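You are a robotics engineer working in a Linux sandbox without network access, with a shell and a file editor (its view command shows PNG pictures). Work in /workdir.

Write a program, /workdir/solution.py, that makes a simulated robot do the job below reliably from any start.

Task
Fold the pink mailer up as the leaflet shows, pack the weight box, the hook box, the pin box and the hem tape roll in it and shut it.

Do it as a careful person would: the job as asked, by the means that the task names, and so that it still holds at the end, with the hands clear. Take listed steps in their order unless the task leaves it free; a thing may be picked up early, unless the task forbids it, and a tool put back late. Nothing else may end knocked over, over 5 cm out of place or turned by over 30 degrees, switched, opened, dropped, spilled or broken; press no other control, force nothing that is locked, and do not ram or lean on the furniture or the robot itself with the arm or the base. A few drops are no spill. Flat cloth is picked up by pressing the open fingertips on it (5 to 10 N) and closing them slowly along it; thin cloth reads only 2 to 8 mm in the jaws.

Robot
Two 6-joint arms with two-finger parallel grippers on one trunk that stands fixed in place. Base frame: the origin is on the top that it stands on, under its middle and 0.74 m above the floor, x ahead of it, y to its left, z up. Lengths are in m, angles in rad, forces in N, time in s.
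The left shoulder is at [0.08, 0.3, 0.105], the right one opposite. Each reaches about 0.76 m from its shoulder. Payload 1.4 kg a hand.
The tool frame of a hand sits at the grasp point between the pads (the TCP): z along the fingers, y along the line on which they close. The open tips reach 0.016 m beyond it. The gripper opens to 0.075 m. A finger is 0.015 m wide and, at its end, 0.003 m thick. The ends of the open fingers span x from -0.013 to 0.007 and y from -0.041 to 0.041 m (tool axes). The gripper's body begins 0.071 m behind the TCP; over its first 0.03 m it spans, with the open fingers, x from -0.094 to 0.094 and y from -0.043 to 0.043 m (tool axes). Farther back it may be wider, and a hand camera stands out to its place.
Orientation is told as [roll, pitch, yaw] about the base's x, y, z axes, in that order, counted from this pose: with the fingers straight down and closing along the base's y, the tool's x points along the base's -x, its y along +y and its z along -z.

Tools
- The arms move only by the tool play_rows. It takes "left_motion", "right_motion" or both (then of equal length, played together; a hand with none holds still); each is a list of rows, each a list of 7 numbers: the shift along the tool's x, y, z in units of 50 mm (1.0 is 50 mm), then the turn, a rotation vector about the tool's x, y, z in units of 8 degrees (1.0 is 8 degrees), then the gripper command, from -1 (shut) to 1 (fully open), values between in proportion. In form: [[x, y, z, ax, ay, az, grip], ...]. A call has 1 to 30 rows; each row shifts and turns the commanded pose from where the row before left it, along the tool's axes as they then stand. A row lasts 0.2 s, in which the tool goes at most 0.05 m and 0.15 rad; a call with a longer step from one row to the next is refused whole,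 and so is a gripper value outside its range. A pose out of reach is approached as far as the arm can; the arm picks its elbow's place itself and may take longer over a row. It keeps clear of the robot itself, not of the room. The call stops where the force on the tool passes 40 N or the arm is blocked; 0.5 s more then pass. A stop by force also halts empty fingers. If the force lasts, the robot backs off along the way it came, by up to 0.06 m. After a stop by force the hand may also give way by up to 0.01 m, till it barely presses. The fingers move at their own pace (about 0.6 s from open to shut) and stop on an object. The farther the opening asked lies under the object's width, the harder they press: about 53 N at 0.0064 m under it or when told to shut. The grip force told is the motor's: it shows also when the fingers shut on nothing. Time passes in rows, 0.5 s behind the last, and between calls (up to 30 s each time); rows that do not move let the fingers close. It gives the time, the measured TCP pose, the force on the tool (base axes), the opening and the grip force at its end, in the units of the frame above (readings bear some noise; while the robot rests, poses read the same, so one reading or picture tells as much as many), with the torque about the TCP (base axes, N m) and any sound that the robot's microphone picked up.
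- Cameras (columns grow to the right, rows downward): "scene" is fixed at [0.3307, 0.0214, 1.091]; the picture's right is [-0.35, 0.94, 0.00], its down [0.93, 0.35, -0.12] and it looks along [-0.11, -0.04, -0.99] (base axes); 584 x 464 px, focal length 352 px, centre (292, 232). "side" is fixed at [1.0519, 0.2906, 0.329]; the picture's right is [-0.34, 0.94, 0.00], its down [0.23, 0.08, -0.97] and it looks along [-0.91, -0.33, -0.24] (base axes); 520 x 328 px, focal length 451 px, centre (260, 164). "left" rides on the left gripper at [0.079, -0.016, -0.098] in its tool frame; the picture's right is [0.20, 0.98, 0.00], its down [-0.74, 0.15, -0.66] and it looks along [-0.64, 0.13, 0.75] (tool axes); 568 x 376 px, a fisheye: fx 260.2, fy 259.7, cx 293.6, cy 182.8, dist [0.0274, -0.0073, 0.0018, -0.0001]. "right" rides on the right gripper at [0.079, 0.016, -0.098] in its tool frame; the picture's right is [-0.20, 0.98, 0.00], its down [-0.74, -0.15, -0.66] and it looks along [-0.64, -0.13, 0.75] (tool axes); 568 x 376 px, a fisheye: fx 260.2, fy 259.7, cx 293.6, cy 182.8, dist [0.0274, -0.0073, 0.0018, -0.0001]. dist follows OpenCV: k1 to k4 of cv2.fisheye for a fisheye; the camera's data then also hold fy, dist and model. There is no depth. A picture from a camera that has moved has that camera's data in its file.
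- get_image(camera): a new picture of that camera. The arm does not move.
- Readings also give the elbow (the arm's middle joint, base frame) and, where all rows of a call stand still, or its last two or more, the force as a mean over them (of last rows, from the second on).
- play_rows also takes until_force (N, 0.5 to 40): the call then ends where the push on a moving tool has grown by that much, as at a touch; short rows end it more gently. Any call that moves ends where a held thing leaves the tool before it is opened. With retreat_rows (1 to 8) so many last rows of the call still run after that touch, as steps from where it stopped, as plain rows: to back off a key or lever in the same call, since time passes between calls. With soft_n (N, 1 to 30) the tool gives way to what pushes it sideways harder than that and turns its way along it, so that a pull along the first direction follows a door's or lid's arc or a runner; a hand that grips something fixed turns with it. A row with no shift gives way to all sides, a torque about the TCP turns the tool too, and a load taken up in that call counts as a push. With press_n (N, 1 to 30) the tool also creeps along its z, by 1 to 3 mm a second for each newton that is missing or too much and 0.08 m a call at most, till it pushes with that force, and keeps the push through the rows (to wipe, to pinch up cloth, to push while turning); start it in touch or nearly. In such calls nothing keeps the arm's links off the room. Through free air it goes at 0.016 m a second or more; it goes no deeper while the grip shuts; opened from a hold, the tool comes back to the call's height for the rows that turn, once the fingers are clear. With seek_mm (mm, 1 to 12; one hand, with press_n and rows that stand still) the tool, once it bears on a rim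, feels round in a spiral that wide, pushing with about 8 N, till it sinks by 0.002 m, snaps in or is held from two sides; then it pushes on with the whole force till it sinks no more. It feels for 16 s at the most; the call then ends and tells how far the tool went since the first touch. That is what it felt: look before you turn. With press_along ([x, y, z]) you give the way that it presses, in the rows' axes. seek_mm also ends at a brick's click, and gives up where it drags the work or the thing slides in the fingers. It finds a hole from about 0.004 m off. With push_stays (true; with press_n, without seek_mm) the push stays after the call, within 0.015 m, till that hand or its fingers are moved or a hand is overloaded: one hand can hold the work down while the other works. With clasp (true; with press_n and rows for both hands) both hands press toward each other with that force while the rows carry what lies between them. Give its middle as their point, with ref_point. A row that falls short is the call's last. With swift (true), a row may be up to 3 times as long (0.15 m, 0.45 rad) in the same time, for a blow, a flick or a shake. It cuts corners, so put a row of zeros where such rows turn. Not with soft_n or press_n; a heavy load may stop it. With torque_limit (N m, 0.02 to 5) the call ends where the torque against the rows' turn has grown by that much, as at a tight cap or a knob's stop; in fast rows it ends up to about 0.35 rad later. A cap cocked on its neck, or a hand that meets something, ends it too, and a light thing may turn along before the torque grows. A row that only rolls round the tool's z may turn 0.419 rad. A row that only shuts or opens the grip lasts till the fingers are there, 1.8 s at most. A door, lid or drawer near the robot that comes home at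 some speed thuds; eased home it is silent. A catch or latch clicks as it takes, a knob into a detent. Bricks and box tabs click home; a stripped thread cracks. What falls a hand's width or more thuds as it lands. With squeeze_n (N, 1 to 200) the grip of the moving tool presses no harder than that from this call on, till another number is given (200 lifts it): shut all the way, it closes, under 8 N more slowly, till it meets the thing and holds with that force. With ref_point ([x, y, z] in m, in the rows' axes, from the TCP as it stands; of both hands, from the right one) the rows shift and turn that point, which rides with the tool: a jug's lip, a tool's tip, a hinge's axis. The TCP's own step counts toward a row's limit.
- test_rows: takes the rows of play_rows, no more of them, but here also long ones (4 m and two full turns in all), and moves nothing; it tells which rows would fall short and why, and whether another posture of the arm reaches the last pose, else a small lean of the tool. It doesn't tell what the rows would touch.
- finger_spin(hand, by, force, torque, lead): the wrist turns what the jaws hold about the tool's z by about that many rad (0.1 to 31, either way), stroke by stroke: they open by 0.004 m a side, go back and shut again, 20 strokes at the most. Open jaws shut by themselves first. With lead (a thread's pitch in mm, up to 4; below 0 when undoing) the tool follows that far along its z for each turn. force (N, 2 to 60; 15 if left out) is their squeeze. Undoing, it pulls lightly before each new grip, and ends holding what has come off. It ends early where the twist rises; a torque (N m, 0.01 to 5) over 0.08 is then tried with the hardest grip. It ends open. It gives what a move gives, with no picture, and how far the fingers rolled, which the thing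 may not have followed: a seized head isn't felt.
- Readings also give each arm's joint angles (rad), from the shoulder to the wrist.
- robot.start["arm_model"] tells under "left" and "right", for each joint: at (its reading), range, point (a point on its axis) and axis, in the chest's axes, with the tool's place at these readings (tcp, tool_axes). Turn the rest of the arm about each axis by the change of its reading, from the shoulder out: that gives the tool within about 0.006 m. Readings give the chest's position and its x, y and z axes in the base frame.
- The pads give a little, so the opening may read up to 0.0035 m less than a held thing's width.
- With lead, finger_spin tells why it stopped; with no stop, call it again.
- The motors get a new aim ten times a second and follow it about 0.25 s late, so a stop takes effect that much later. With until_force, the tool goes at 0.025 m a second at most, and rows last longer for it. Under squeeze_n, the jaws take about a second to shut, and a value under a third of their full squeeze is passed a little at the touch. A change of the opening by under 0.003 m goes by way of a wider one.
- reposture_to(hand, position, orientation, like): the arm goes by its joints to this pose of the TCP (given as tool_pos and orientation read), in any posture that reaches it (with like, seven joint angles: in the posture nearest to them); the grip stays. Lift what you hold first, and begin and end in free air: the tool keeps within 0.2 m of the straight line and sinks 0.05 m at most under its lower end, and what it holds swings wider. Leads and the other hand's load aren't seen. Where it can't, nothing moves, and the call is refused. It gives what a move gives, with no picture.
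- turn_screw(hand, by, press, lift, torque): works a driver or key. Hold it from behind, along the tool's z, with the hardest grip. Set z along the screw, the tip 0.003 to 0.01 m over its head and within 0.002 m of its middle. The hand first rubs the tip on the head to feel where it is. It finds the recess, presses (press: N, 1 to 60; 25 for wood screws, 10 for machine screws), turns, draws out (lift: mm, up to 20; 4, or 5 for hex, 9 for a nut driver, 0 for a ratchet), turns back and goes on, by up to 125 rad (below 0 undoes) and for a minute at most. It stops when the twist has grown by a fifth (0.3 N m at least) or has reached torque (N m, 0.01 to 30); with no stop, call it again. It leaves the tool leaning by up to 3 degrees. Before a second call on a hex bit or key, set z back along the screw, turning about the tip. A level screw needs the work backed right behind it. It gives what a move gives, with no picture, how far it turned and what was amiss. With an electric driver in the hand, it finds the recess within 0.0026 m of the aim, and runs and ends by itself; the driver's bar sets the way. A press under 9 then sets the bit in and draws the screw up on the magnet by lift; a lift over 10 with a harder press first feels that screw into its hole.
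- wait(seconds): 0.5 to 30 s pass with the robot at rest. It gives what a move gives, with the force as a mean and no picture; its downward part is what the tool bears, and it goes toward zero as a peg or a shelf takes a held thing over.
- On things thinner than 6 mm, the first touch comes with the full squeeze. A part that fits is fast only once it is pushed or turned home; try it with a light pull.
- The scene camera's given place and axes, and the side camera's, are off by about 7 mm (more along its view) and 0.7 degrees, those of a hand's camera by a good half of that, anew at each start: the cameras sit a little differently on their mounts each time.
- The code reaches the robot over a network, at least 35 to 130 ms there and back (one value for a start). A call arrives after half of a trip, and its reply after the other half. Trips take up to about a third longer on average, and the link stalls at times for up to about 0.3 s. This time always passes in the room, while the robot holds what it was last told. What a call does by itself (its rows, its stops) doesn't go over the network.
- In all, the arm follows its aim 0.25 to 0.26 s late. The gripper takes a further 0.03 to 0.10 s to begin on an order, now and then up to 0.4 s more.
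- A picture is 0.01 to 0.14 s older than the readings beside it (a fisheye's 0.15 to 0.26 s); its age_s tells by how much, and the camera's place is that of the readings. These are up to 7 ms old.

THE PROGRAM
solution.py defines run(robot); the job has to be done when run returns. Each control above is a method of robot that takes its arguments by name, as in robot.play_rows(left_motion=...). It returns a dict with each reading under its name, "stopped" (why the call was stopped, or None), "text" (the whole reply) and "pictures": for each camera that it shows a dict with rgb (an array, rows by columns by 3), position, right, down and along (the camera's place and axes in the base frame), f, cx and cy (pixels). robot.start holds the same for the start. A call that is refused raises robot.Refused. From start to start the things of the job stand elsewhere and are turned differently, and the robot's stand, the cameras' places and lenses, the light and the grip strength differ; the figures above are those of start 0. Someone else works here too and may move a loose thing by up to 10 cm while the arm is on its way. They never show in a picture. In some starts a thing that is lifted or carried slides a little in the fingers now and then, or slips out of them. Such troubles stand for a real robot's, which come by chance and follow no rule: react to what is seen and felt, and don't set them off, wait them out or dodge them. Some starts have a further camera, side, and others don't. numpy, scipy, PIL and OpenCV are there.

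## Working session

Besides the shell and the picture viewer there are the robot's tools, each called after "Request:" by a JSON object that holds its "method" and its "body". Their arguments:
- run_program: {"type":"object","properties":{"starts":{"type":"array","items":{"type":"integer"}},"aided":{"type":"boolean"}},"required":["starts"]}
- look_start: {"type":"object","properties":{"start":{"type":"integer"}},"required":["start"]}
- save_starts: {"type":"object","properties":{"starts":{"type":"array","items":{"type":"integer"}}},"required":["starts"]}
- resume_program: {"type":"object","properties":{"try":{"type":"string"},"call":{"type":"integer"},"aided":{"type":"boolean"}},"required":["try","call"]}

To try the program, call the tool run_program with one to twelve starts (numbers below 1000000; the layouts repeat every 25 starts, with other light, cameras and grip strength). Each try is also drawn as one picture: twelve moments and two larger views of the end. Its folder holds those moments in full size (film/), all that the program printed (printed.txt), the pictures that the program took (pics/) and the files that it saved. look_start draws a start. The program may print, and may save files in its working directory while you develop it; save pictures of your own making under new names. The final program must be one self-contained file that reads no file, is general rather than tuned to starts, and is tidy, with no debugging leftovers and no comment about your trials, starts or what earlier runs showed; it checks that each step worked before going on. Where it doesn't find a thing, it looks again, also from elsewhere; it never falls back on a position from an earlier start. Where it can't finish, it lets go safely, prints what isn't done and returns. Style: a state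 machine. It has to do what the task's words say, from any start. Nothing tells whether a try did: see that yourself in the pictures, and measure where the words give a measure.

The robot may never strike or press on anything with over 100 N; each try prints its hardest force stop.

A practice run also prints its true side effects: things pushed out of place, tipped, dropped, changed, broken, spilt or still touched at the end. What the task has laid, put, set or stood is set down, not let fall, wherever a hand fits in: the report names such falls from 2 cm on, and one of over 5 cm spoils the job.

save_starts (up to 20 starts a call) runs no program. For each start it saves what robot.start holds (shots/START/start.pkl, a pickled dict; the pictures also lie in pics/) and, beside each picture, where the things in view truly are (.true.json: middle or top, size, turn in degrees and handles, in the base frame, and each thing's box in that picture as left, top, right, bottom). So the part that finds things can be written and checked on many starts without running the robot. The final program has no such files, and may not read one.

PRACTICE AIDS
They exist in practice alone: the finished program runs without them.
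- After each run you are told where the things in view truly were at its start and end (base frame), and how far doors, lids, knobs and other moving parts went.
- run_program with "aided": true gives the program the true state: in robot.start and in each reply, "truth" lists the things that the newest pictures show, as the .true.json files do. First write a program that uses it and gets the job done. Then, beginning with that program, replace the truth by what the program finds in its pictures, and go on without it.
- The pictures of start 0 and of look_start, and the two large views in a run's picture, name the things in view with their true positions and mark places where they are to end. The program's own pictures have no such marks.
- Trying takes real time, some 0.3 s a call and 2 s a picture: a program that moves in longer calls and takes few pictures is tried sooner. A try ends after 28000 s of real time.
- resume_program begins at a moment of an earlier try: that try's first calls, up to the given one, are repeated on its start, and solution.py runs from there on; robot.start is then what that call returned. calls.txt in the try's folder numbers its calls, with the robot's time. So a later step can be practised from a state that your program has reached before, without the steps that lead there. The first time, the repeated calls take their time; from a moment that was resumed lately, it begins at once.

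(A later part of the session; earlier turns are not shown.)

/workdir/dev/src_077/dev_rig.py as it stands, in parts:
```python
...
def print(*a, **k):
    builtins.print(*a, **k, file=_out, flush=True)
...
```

View /tmp/cs.png

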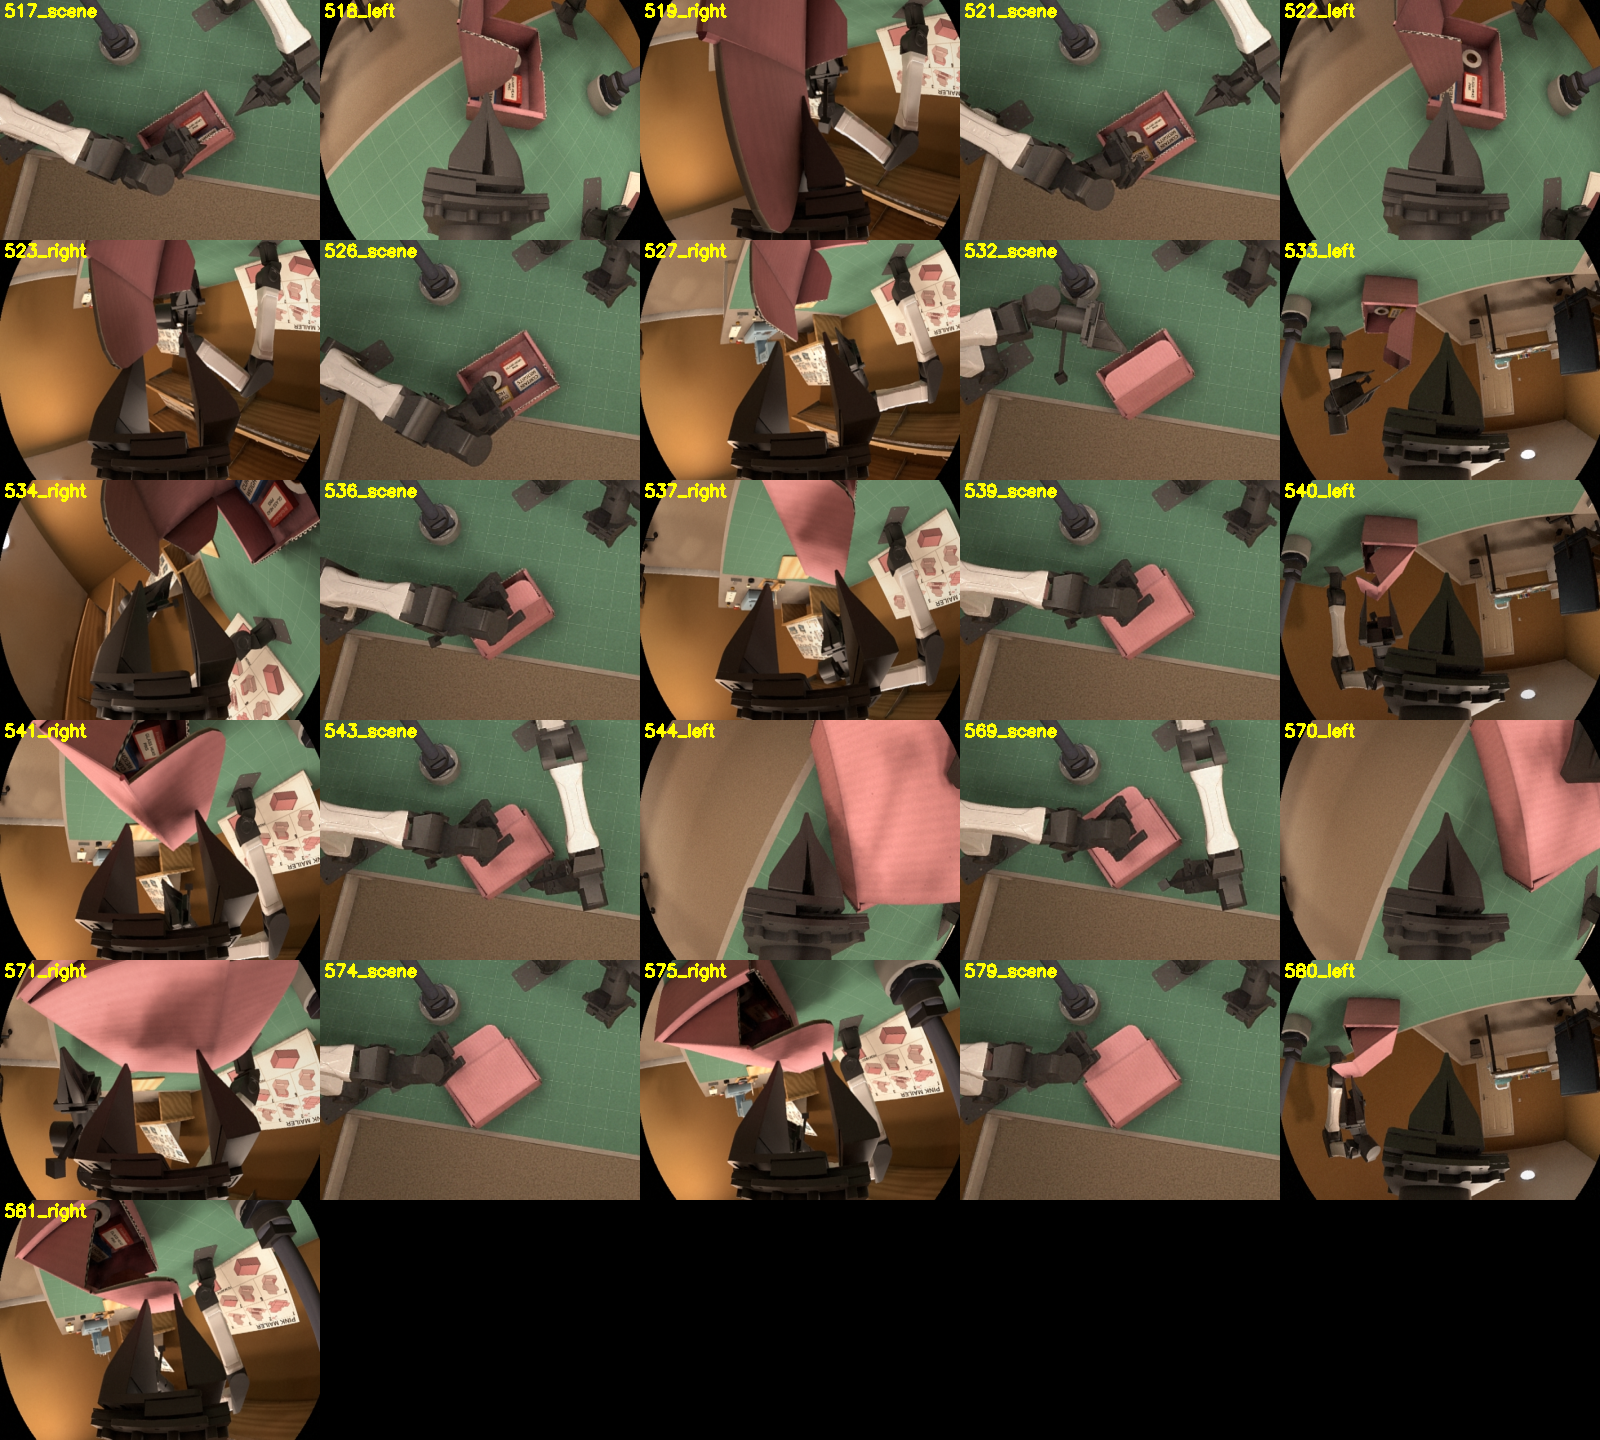

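```bash
cd /workdir; cat > /tmp/pre.py <<'E'
import glob,os,cv2,numpy as np
ims=[]
for d in sorted(glob.glob('runs/077_start*')):
    fs=sorted(glob.glob(d+'/pics/*.png'),key=lambda f:int(os.path.basename(f).split('_')[0]))
    nums=[int(os.path.basename(f).split('_')[0]) for f in fs]
    k=nums.index(544) if d.endswith('147') else len(fs)-13
    print(d[-3:],nums[k],nums[k+1]-nums[k])
    row=[]
    for f in (fs[k-2],fs[k]):
        im=cv2.imread(f)[0:290,90:480]
        im=cv2.resize(im,(300,223),interpolation=cv2.INTER_AREA)
        cv2.putText(im,d[-3:]+' '+os.path.basename(f)[:-4],(4,16),0,.5,(0,255,255),2); row.append(im)
    ims.append(np.hstack(row))
cv2.imwrite('/tmp/cs2.png',np.vstack([np.hstack(ims[i:i+3]) for i in range(0,12,3)]))
E
ls runs/077_start145/pics | grep png | tail -16 | tr '\n' ' '; sed -i 's/len(fs)-13/len(fs)-10/' /tmp/pre.py; python3 /tmp/pre.py
```

```text
493_scene.png 494_right.png 496_scene.png 497_left.png 498_right.png 500_scene.png 501_left.png 520_scene.png 521_left.png 522_right.png 527_scene.png 528_left.png 529_right.png 532_scene.png 533_left.png 534_right.png 140 560 28
141 541 22
142 588 25
143 552 22
144 511 17
145 501 19
146 540 25
147 544 25
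148 548 15
149 500 19
150 547 21
151 517 27
```

View /tmp/cs2.png

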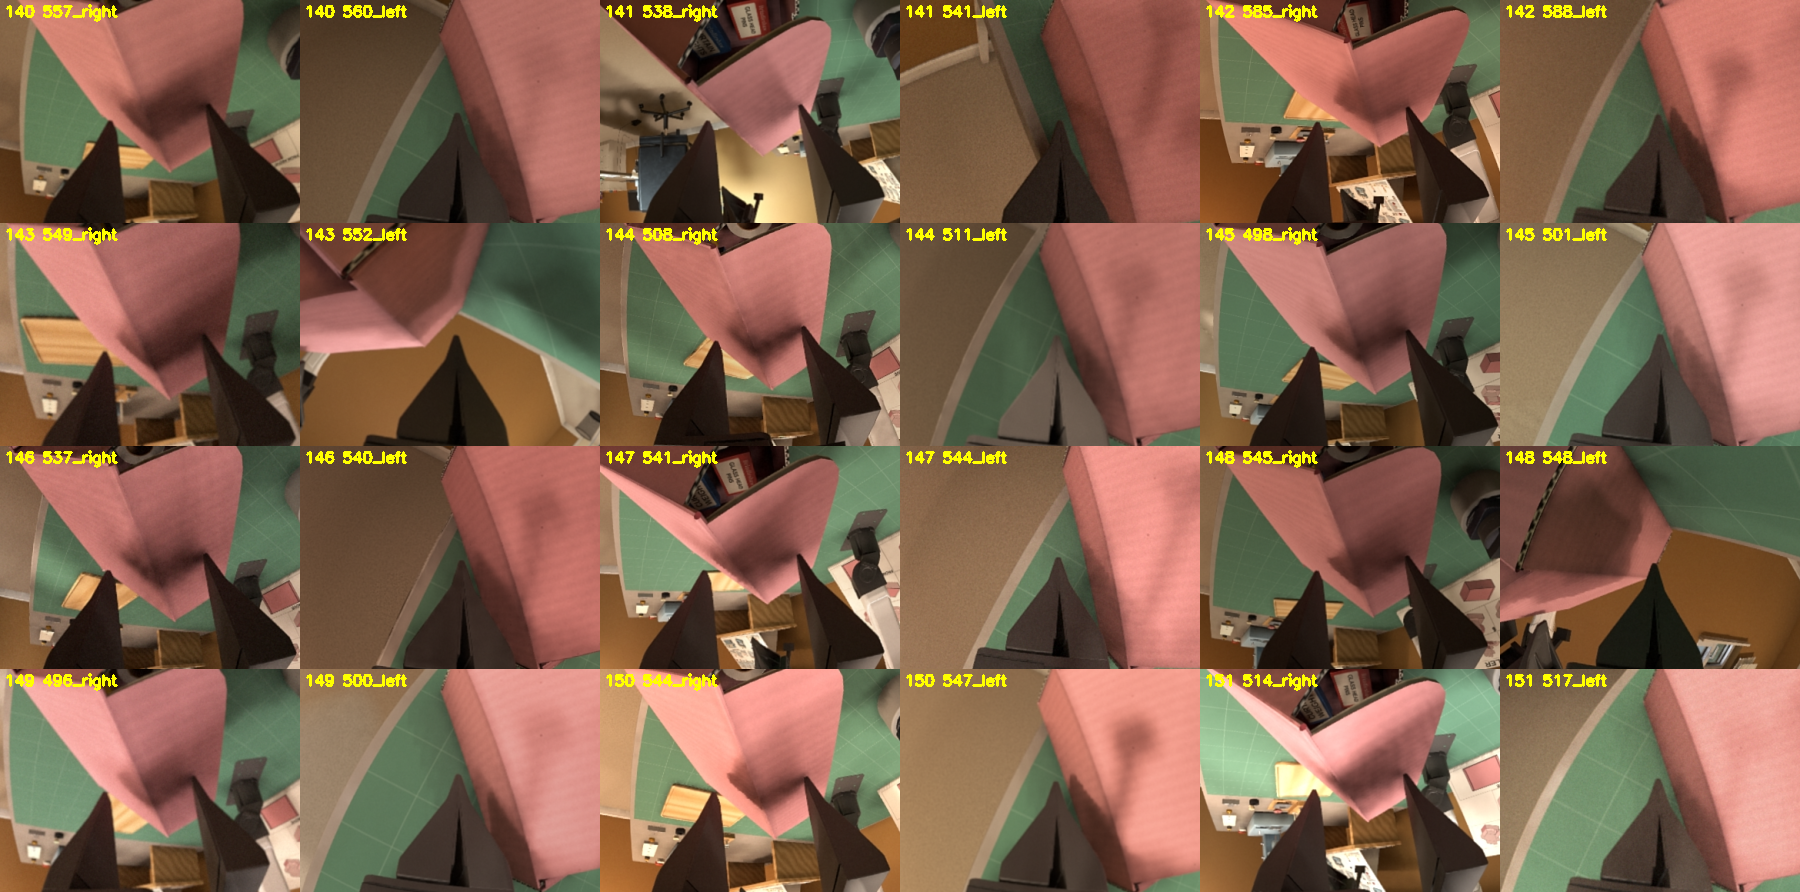

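```bash
cd /workdir/src; grep -n '^TIP\|^def at_tip\|^def lean\|^def backed\|^def reachable\|^def hand_stage' -A6 *.py | cut -c1-170 | head -90; sed -n '/^class Stage/,/^def /p' e_plan.py | head -130; cat fk.sh; ls; ls /workdir/dev | head -60
```

```text
a_geometry.py:73:def lean(heading, tilt, camera):
a_geometry.py-74-    """Tool axes with the fingers tilted from straight down toward a heading.
a_geometry.py-75-
a_geometry.py-76-    Before the tilt, the hand's camera stands out toward the heading `camera`.
a_geometry.py-77-    """
a_geometry.py-78-    return about([sind(heading), -cosd(heading), 0], tilt) @ about(EZ, camera + 180) @ DOWN
a_geometry.py-79-
--
b_arm.py:18:TIP = vec(-1, 0, 16)
b_arm.py-19-POST_RADIUS = 32.0
b_arm.py-20-POST_APART, ARMS_APART = 11.0, 17.0
b_arm.py-21-FEET = [(Frame(p=base), vec(-42, -99, -100), vec(42, 99, 57)) for base in BASE.values()]
b_arm.py-22-
b_arm.py-23-
b_arm.py-24-def link_frames(side, joints):
--
e_plan.py:18:def at_tip(R, point):
e_plan.py-19-    """The tool pose that has the middle between the fingertips at a point."""
e_plan.py-20-    return Frame(R, point - R @ TIP)
e_plan.py-21-
e_plan.py-22-
e_plan.py:23:def reachable(side, R, tip):
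e_plan.py-24-    """The pose with the fingertips at a point, leaning as far as the joints' limits make it."""
e_plan.py-25-    for _ in range(12):
e_plan.py-26-        pose = tool_frame(side, np.clip(joints_of(side, at_tip(R, tip)), LOW + 0.05, HIGH - 0.05))
e_plan.py-27-        R = pose.R
e_plan.py-28-    return pose
e_plan.py-29-
--
e_plan.py:31:def backed(side, pose, distance):
e_plan.py-32-    """The pose drawn back along the fingers, or more steeply upward where the robot is in the way."""
e_plan.py-33-    poses = [reachable(side, pose.R, pose(TIP) + unit(EZ * steep - pose.R[:, 2]) * distance) for steep in (0, 1, 8)]
e_plan.py-34-    gaps = robot_gaps(arm_balls(side, [joints_of(side, pose) for pose in poses], FULL_GAP / 2))
e_plan.py-35-    return poses[np.minimum(gaps, 25).argmax()]
e_plan.py-36-
e_plan.py-37-
--
f_job.py:66:def hand_stage(side, poses, blocks, gap, push=(0, 0, 0)):
f_job.py-67-    return Stage(side, np.array([pose.R for pose in poses]), np.array([pose(TIP) for pose in poses]), blocks, gap, push)
f_job.py-68-
f_job.py-69-
f_job.py-70-def held_panels(grip):
f_job.py-71-    return end_parts(grip.panel.split()[0]) if 'outer' in grip.panel else [grip.panel] + ['lid'] * ('tuck' in grip.panel)
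f_job.py-72-
class Stage:
    """Hand poses, in the mailer's frame, any of which would do at one moment of a stroke."""

    def __init__(self, side, axes, tips, blocks, gap=0.0, push=(0, 0, 0), bias=0.0, most=220):
        self.side, self.blocks, self.gap, self.push = side, blocks, gap, np.array(push, float)
        places = tips - axes @ TIP
        balls = hand_balls(side, gap) @ axes.transpose(0, 2, 1) + places[:, None]
        cost = bias + shortfall(block_gaps(balls, (RADII + MARGINS)[:HAND_COUNT], blocks), 0, 2)
        self.axes, self.places, self.cost, self.most = axes, places, cost, most

    def pose(self, index):
        return Frame(self.axes[index], self.places[index])

    def rate(self, rig, frame, room_blocks, others=None):
        """Joints for each pose with the mailer at a place, and how cramped each posture is, as it is and as it is asked for."""
        side = self.side
        q, room = solve_joints(side, frame.R @ self.axes, frame(self.places))
        rough = np.where(room > 0, self.cost + shortfall(room, 0.3, 0.12) + shortfall(room, 0.09, 0.008), np.inf)
        keep = np.argsort(rough)[:min(self.most, (rough < rough.min() + (60 if len(q) > self.most else 900)).sum())]
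        cost = np.full(len(q), np.inf)
        if len(keep):
            balls = arm_balls(side, q[keep], self.gap)
            gaps = np.minimum(block_gaps(balls[:, MOVING], (RADII + MARGINS)[MOVING], room_blocks),
                              block_gaps(frame.local(balls[:, BEHIND_HAND]), (RADII + MARGINS)[BEHIND_HAND], self.blocks))
            asked = arm_balls(side, straining(side, q[keep], frame.R @ self.push) - rig.bias[side], self.gap)
            robot = np.min([robot_gaps(balls), robot_gaps(asked, others),
                            block_gaps(asked[:, MOVING], RADII[MOVING], FEET) + 3], 0)
            cost[keep] = rough[keep] + shortfall(gaps, 0, 2.5) + cramped(robot, 35)
        return q, cost


def pointing(side, point, blocks, push=(0, 0, 0)):
#!/bin/bash
# dry-run several starts, two at a time; show only what is odd
cd /workdir/src; printf '%s\n' "$@" | OMP_NUM_THREADS=1 xargs -P2 -I{} sh -c 'python3 fake.py {} > /tmp/fake_{}.txt 2>&1'
for n in "$@"; do awk '/^[a-z]/{s=$0} /FAKE|^  [a-z]|Error|line [0-9]|LEFT|robot time/{print "  " s ": " $0} /^   (station|stroke|hold|press|grip|backstop|way|carry|legs)/{c=($1=="station"||$1=="stroke")?$3:($1=="grip")?$(NF-2):$2; if (c>70+60*($1=="legs")) print "  " s ":" substr($0,1,60)}' /tmp/fake_$n.txt | sed -E 's/ +/ /g' | cut -c1-150; done
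a_geometry.py
ang.py
b_arm.py
c_mailer.py
calib.pkl
calib2.pkl
camposes.pkl
d_motion.py
d_sight.py
d_things.py
dev_job.py
dev_rig.py
e_plan.py
f_job.py
fake.py
final.sh
fk.sh
g_job.py
lg.py
lib.py
mk.sh
o.sh
oo.sh
out.txt
pv.py
t.py
t1.py
t10.py
t2.py
t3.py
t4.py
t5.py
t6.py
t7.py
t8.py
t9.py
te.py
tl.py
v0.py
v1.py
v2.py
v3.py
v4.py
v5.py
x1.py
x2.py
x3.py
x4.py
x5.py
x6.py
x7.py
x8.py
all0.py
cal_020_start29.png
cal_020_start4.png
cal_024_start0.png
cal_024_start11.png
cal_024_start6.png
e1.py
e2.py
e3.py
e4.py
e5.py
e6.py
e7.py
e8.py
e9.py
geo.py
grid.py
kin.py
lib0.py
map.py
mk.sh
model.py
mont.py
o.sh
out.txt
s1.py
solution_077_clean.py
src_040
src_052
src_063
src_066
src_067
src_068
src_070
src_071
src_072
src_073
src_074
src_077
t.py
v.png
v2.png
ws.py
```

```bash
cd /workdir/src; cat fake.py; cat dev_job.py; cat mk.sh; sed -n '/^class Stroke/,$p' e_plan.py; cd /workdir/runs; grep -h -A12 '^shut the lid' 07[34]*/out.txt 06*/out.txt 2>/dev/null | grep 'stroke' | cut -c1-150 | tail -20
```

```text
"""Kinematic stand-in for the robot, to dry-run solution.py offline."""
import pickle,sys,numpy as np
exec(open('/workdir/solution.py').read())
import sys; _out=sys.stdout; LOG=type('N',(),{'append':lambda *a:None})()
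class Fake:
    class Refused(Exception): pass
    def __init__(self,start):
        self.start=start; self.r=dict(start); rig=Rig(self); self.T={s:rig.read(s) for s in SIDES}; self.r['stopped']=None
    def put(self,s,T,gap):
        q,room=solve_joints(s,T.R,T.p); q=q[0]; m=MIRROR[s]
        if room[0]<-2e-2: print('   FAKE: out of reach',s,np.round(q,2).tolist())
        self.T[s]=T; self.r[s+'_tool_pos']=list(T.p/1e3); self.r[s+'_orientation']=list(Rotation.from_matrix(T.R@DOWN).as_euler('xyz'))
        self.r[s+'_joint angles']=[m*q[0],q[1],0,q[2],q[3],m*q[4]+np.pi/2,m*q[5]]; self.r[s+'_finger_gap']=self.squeeze(s,gap)/1e3
    def squeeze(self,s,gap):
        self.r['heard']='click' if self.kw.get('squeeze_n')==10 else None
        if not self.r['heard']: del self.r['heard']
        return next((n.width-1 for n in NOTIONS.values() if abs(gap-n.width+10)<1e-3),max(gap,2.5))
    def play_rows(self,left_motion=None,right_motion=None,**kw):
        self.kw=kw; n=len(left_motion or right_motion); worst=1e9; low=1e9
        for k in range(n):
            for s,m in (('left',left_motion),('right',right_motion)):
                if m:
                    r=np.array(m[k]); assert np.linalg.norm(r[:3])<=1 and np.linalg.norm(r[3:6])*np.radians(8)<=.15
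                    self.put(s,self.T[s]@Frame(turn(r[3:6]*np.radians(8)),r[:3]*50),(r[6]+1)*37.5)
            rig=Rig.__new__(Rig); rig.reply=self.r; rig.bias=self.job.rig.bias; b={s:arm_balls(s,rig.joints(s),rig.gap(s)) for s in SIDES}
            g=[robot_gaps(b['left'])[0],robot_gaps(b['right'])[0],robot_gaps(b['left'],b['right'])[0]+.01]
            if min(g)<worst: worst=min(g); who=['left','right','both'][np.argmin(g)],k,n,[rig.read(s).p.round().tolist() for s in SIDES]
            low=min(low,*[block_gaps(b[s][:,FINGER_COUNT:HAND_COUNT],RADII[FINGER_COUNT:HAND_COUNT],self.job.room[:2])[0] for s in SIDES])
        if worst<12 or low<3: print('   FAKE: robot gap %.0f, table gap %.0f'%(worst,low),who,[x.name for x in __import__('traceback').extract_stack()][5:-4])
        self.r['t']+=n*.2+.6; self.r=dict(self.r); return self.r
    def test_rows(self,**kw): self.tests=getattr(self,'tests',0)+1; return {}
    def keep(self,spy):
        if self.name.isdigit(): pickle.dump((spy.state(),{k:v for k,v in self.r.items() if k not in('pictures','truth')}),open(f'/tmp/fk_{self.name}@{spy.number}.pkl','wb'))
    def reposture_to(self,**kw): return self.r
    def wait(self,seconds): self.r['t']+=seconds; return self.r
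    def get_image(self,camera): return dict(pictures={camera:self.start['pictures'].get(camera)})
def load_start(arg):
    import json,glob
    global STATE
    if '@' in arg:
        STATE,r=pickle.load(open(f'/tmp/fk_{arg}.pkl','rb')); s=load_start(arg.split('@')[0]); s.pop('truth'); STATE.update(last={},lens={c:dict(d,shape=d['rgb'].shape) for c,d in s['pictures'].items()}); return {**s,**r}
    if ':' in arg:
        d,n=arg.split(':'); L=pickle.load(open(glob.glob(f'/workdir/runs/{d}*/log.pkl')[0],'rb')); e=[e for e in L if e['n']==int(n)][0]
        e['state']['job']['mailer']=[x for x in L if x['n']<=int(n)+1][-1]['state']['job']['mailer']; r={**L[0]['r'],**e['last']}; r.pop('truth',0); STATE={**e['state'],'last':{},'lens':{c:dict(d,shape=np.shape(d['rgb'])) for c,d in r['pictures'].items()}}; return r
    s=pickle.load(open(f'/workdir/shots/{arg}/start.pkl','rb')); s['truth']=sum([json.load(open(f))['things'] for f in glob.glob(f'/workdir/shots/{arg}/pics/*.true.json')],[]); return s
if __name__=='__main__':
    for a in sys.argv[1:]:
        f=Fake(load_start(a)); t=time.time(); f.name=a
        try: main(Spy(f))
        except Trouble as e: print('TROUBLE',e,[x.name for x in __import__('traceback').extract_tb(e.__traceback__)][2:])
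        print(a,'robot time',round(f.r['t']),'cpu',round(time.time()-t,1),'tests',getattr(f,'tests',0))
def dev_job(spy,truthful=True,slow=False):
    job=spy.job=Job(spy); rig,eyes=job.rig,job.eyes; fake=isinstance(spy.robot,globals().get('Fake',int))
    if STATE:
        for o,k in ((job,'job'),(rig,'rig'),(eyes,'eyes')): o.__dict__.update(unplain(STATE[k]))
        if job.tray[1][2]==0: job.tray[1][2]=-100
        if 'folding' in STATE['job']: rig.clicks=0
    shown=dict(spy.angles); real_track=getattr(eyes,'track',None); real_calibrate=eyes.calibrate; real_spot=job.spot
    true=lambda n:spy.G@Frame(about(EZ,spy.things[n]['yaw']),vec(*spy.things[n]['centre'][:2],spy.things[n].get('foot_top_z',[0])[0])*1e3)
    def track(pictures,expected,doubt,*a,**k):
        if fake: return Mailer(expected[0].frame,{n:np.float64(v) for n,v in expected[0].angles.items()})
        if 'pink mailer' not in spy.things: return real_track(pictures,expected,doubt,*a,**k)
        truth=spy.mailer(); got=real_track(pictures,expected,doubt,*a,**k)
        LOOKS.append(plain(dict(n=spy.n,cameras=[p.camera for p in pictures],expected=expected,doubt=doubt,truth=truth,fresh=sorted(spy.fresh),got=got,number=spy.number,a=a,k=k)))
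        changed=[n for n in spy.fresh if abs(spy.angles[n]-shown[n])>4]; shown.update({n:spy.angles[n] for n in changed})
        if truthful:
            if changed or slow: spy.tell('',None if slow else changed)
            return Mailer(truth.frame,{**expected[0].angles,**{n:truth.angles[n] for n in spy.fresh}})
        d=truth.frame.inverse()@got.frame; bad={SHORT[n]:round(got.angles[n]-truth.angles[n]) for n in spy.fresh if abs(got.angles[n]-truth.angles[n])>8}
        off=np.linalg.norm(d.p)>4.5 or abs(d.yaw)>2
        if changed or bad or off or slow: spy.tell((f'OFF {d.p[:2]} {d.yaw:.1f} ' if off else '')+(str(bad) if bad else ''),None if slow else changed)
        return got
    eyes.track=track
    if fake: eyes.reconsider=lambda p,m,*a:m; eyes.stray=lambda p:np.zeros(3); eyes.moved=lambda *a:False
    def calibrate(pictures,blank):
        if not fake: blank=real_calibrate(pictures,blank)
        if 'pink mailer' in spy.things:
            if fake: return spy.mailer()
            d=spy.mailer().frame; spy.G=blank.frame@d.inverse(); print('   gauge',blank.frame.p[:2]-d.p[:2],round(spy.G.yaw,1),'edges',min(n for n,_ in eyes.note[:-2]),max(e or 9 for _,e in eyes.note[:-2]),*[np.degrees(rig.bias[c]).round().astype(int).tolist() for c in SIDES])
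        return blank
    eyes.calibrate=calibrate
    def spot(name,pictures,near,reach):
        if fake: job.notions[name]=moved.get(name) or true(name); NOTIONS[name].score=1; return True
        found=real_spot(name,pictures,near,reach)
        if name in spy.things:
            d=true(name).inverse()@job.notions[name] if found else None
            if not found or np.linalg.norm(d.p[:2])>4 or spy.things[name]['tilt']>3: print('    spot',spy.n,name,pictures[0].camera,found and d.p[:2],round(NOTIONS[name].score,2),'tilt',spy.things[name]['tilt'],job.mailer.frame.local(true(name).p).round())
        return found
    job.spot=spot; moved={}; real_transfer=job.transfer
    def transfer(name,*a): real_transfer(name,*a); moved[name]=job.notions[name]
    job.transfer=transfer
    if fake:
        globals()['find_tray']=lambda *a:(Frame.flat(*true('notions order tray').p[:2],spy.things['notions order tray']['yaw']),-np.r_[TRAY_SIZE, 200] / 2, np.r_[TRAY_SIZE, 52] / 2)
        spy.robot.job=job
        def follow(stages,*a,**k):
            for aims in stages: rig.play(rig.paired_rows(aims))
        rig.follow=follow
    R=lambda:job.mailer.frame.R.T
    def run(side,aims):
        for k,a in enumerate(aims):
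            rig.move(side,[a]); spy.tell(f'{k} err {R()@(rig.pose(side)(TIP)-a.pose(TIP))} load {R()@rig.load(side)} |{np.linalg.norm(a.push):.1f}|')
    def together(aims):
        rig.play(rig.paired_rows(aims),True); side=next(iter(aims)); a=aims[side]
        spy.tell(f'err {R()@(rig.pose(side)(TIP)-a.pose(TIP))} load {R()@rig.load(side)} ff {R()@a.push} gap {a.gap:.0f}/{rig.gap(side):.1f}')
    rig.watch=lambda lags,extra: slow and spy.tell(' '.join(f'{s[0]} lag {R()@l} x {R()@extra[s]} ff {R()@(rig.told[s].push-extra[s])}' for s,l in lags.items()))
    if slow and not fake: job.together=together; job.run=run
    return job
def dev_states(spy,job,until=None,tries=3):
    states=states_of(job)
    for k,s in enumerate(states):
        def act(k=k,a=s.act,s=s):
            spy.number=k; print('   @',k,spy.n,round(spy.last['t']))
            if type(spy.robot).__name__=='Fake' and s.tries==1: spy.robot.keep(spy)
            try: a()
            except Trouble as e: print('   in',[x.name for x in traceback.extract_tb(e.__traceback__)][2:]); raise
        s.act=act
        if k<spy.number and not any(s.name in t.needs for t in states[spy.number:]): s.done=lambda:True
    left=work_through(job,states[:until],tries); print('LEFT',[s.name for s in left][:1])
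    if 'pink mailer' in spy.things and not type(spy.robot).__name__=='Fake':
        F=spy.mailer().frame; spy.fresh=set(CREASES); spy.tell('END'); print('    ',[(n[:4],F.local(spy.G(np.array(t['centre'])*1e3)).round().astype(int).tolist(),t['tilt']) for n,t in spy.things.items() if n in NOTIONS])
#!/bin/bash
# mk.sh xN.py [RUN CALL]...
cd /workdir/src; cat [a-z]_*.py dev_rig.py dev_job.py $1 > ../solution.py; shift
[ -n "$1" ] && python3 - "$@" >> ../solution.py <<'EOP'
import sys,pickle,glob,numpy as np
print('STATES = []')
for run,n in zip(sys.argv[1::2],sys.argv[2::2]):
    L=pickle.load(open(glob.glob(f'../runs/{run}*/log.pkl')[0],'rb')); e=[e for e in L if e['n']==int(n)][0]
    e['state']['job']['mailer']=[x for x in L if x['n']<=int(n)+1][-1]['state']['job']['mailer']
    lens={c:{**{k:np.asarray(v).tolist() for k,v in d.items() if k!='rgb'},'shape':list(np.shape(d['rgb']))} for c,d in L[0]['r']['pictures'].items()}
    print('STATES.append(',repr({**e['state'],'lens':lens,'last':{k:np.asarray(v).tolist() for k,v in e['last'].items() if k!='arm_model'}}),')')
EOP
python3 -m py_compile ../solution.py
class Stroke:
    """The least cramped way through some stages, with the mailer at a place; `alike` takes the same choice in each."""

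    def __init__(self, rig, stages, frame, room_blocks, others=None, alike=False, steadiness=1.0):
        self.side = stages[0].side
        self.bias = rig.bias[self.side]
        states, costs = zip(*(stage.rate(rig, frame, room_blocks, others) for stage in stages))
        if alike:
            self.chain, self.cost = [sum(costs).argmin()] * len(stages), sum(costs).min()
            if self.cost == np.inf:
                raise Trouble('a place is out of reach')
        else:
            self.chain, self.cost = cheapest_chain(states, costs, steadiness * vec(3, 3, 3, 3, 3, 2.2))
        self.aims = [Aim(frame @ stage.pose(k), stage.gap, STEADY, frame.R @ stage.push) for stage, k in zip(stages, self.chain)]
        self.joints = np.array([q[k] for q, k in zip(states, self.chain)])
        self.note = ' '.join(str(round(c[k])) for c, k in zip(costs, self.chain)) + ' ' + ' | '.join(d for d,_ in __import__('itertools').groupby(describe(a.pose.R) for a in self.aims))  #DEV

    def balls(self, part=slice(None)):
        """The arm at each stage, and where it is sent in order to get there and to push."""
        return np.vstack([arm_balls(self.side, [q, straining(self.side, q, aim.push) - self.bias], [aim.gap] * 2)
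                          for q, aim in list(zip(self.joints, self.aims))[part]])
   stroke right 37 2 2 2 2 2 2 2 12 2 2 2 2 36>88 c-91 | 37>77 c-84 | 40>65 c-78 | 41>61 c-75 | 45>54 c-71 | 50>49 c-67 | 39>67 c-79 | 36>80 c-86 | 36
   stroke right 27 2 2 2 2 2 2 2 2 2 2 2 2 36>90 c-89 | 37>78 c-83 | 40>67 c-77 | 41>63 c-74 | 45>55 c-70 | 50>50 c-66 | 39>68 c-77 | 36>82 c-85 | 36>
   stroke right 17 4 1 1 1 1 1 1 3 1 1 1 1 24>88 c-91 | 25>71 c-87 | 29>54 c-83 | 32>49 c-81 | 37>41 c-78 | 43>35 c-76 | 29>55 c-83 | 25>75 c-88 | 24>
   stroke right 16 3 1 1 1 1 1 1 2 1 1 1 1 24>91 c-88 | 25>72 c-84 | 30>56 c-80 | 32>51 c-78 | 38>43 c-75 | 43>37 c-73 | 29>58 c-81 | 25>78 c-85 | 24>
   stroke right 32 2 2 2 2 2 2 2 8 2 2 2 2 36>91 c-88 | 37>79 c-82 | 40>67 c-76 | 41>63 c-73 | 45>56 c-69 | 50>51 c-65 | 39>69 c-76 | 36>82 c-84 | 36>
   stroke right 27 2 2 2 2 2 2 2 2 2 2 2 2 36>91 c-88 | 37>80 c-82 | 40>68 c-76 | 41>64 c-73 | 45>57 c-69 | 49>52 c-65 | 39>69 c-76 | 36>83 c-84 | 36>
   stroke right 28 4 2 2 2 2 2 2 2 2 2 2 2 36>105 c-74 | 37>94 c-68 | 40>82 c-62 | 41>78 c-59 | 45>71 c-54 | 50>65 c-51 | 39>83 c-62 | 36>97 c-70 | 36
   stroke right 286 2 2 2 2 2 2 5 258 2 2 2 2 36>89 c-90 | 37>78 c-84 | 40>67 c-77 | 41>62 c-75 | 45>55 c-70 | 49>50 c-66 | 39>67 c-78 | 36>81 c-85 | 
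   stroke right 12 1 1 1 1 1 1 1 1 1 1 1 1 24>60 c-119 | 25>43 c-115 | 30>26 c-111 | 32>21 c-109 | 37>13 c-106 | 43>7 c-104 | 29>27 c-111 | 25>47 c-11
   stroke right 43 2 2 2 2 2 2 2 2 15 2 2 2 2 36>101 c-78 | 37>89 c-71 | 40>77 c-64 | 42>73 c-62 | 46>66 c-57 | 50>61 c-54 | 39>80 c-66 | 36>93 c-73 |
   stroke right 911 2 2 2 2 2 2 3 70 791 13 8 8 4 36>90 c-89 | 37>79 c-83 | 40>67 c-76 | 41>63 c-74 | 45>56 c-69 | 50>51 c-66 | 39>68 c-77 | 36>82 c-8
```

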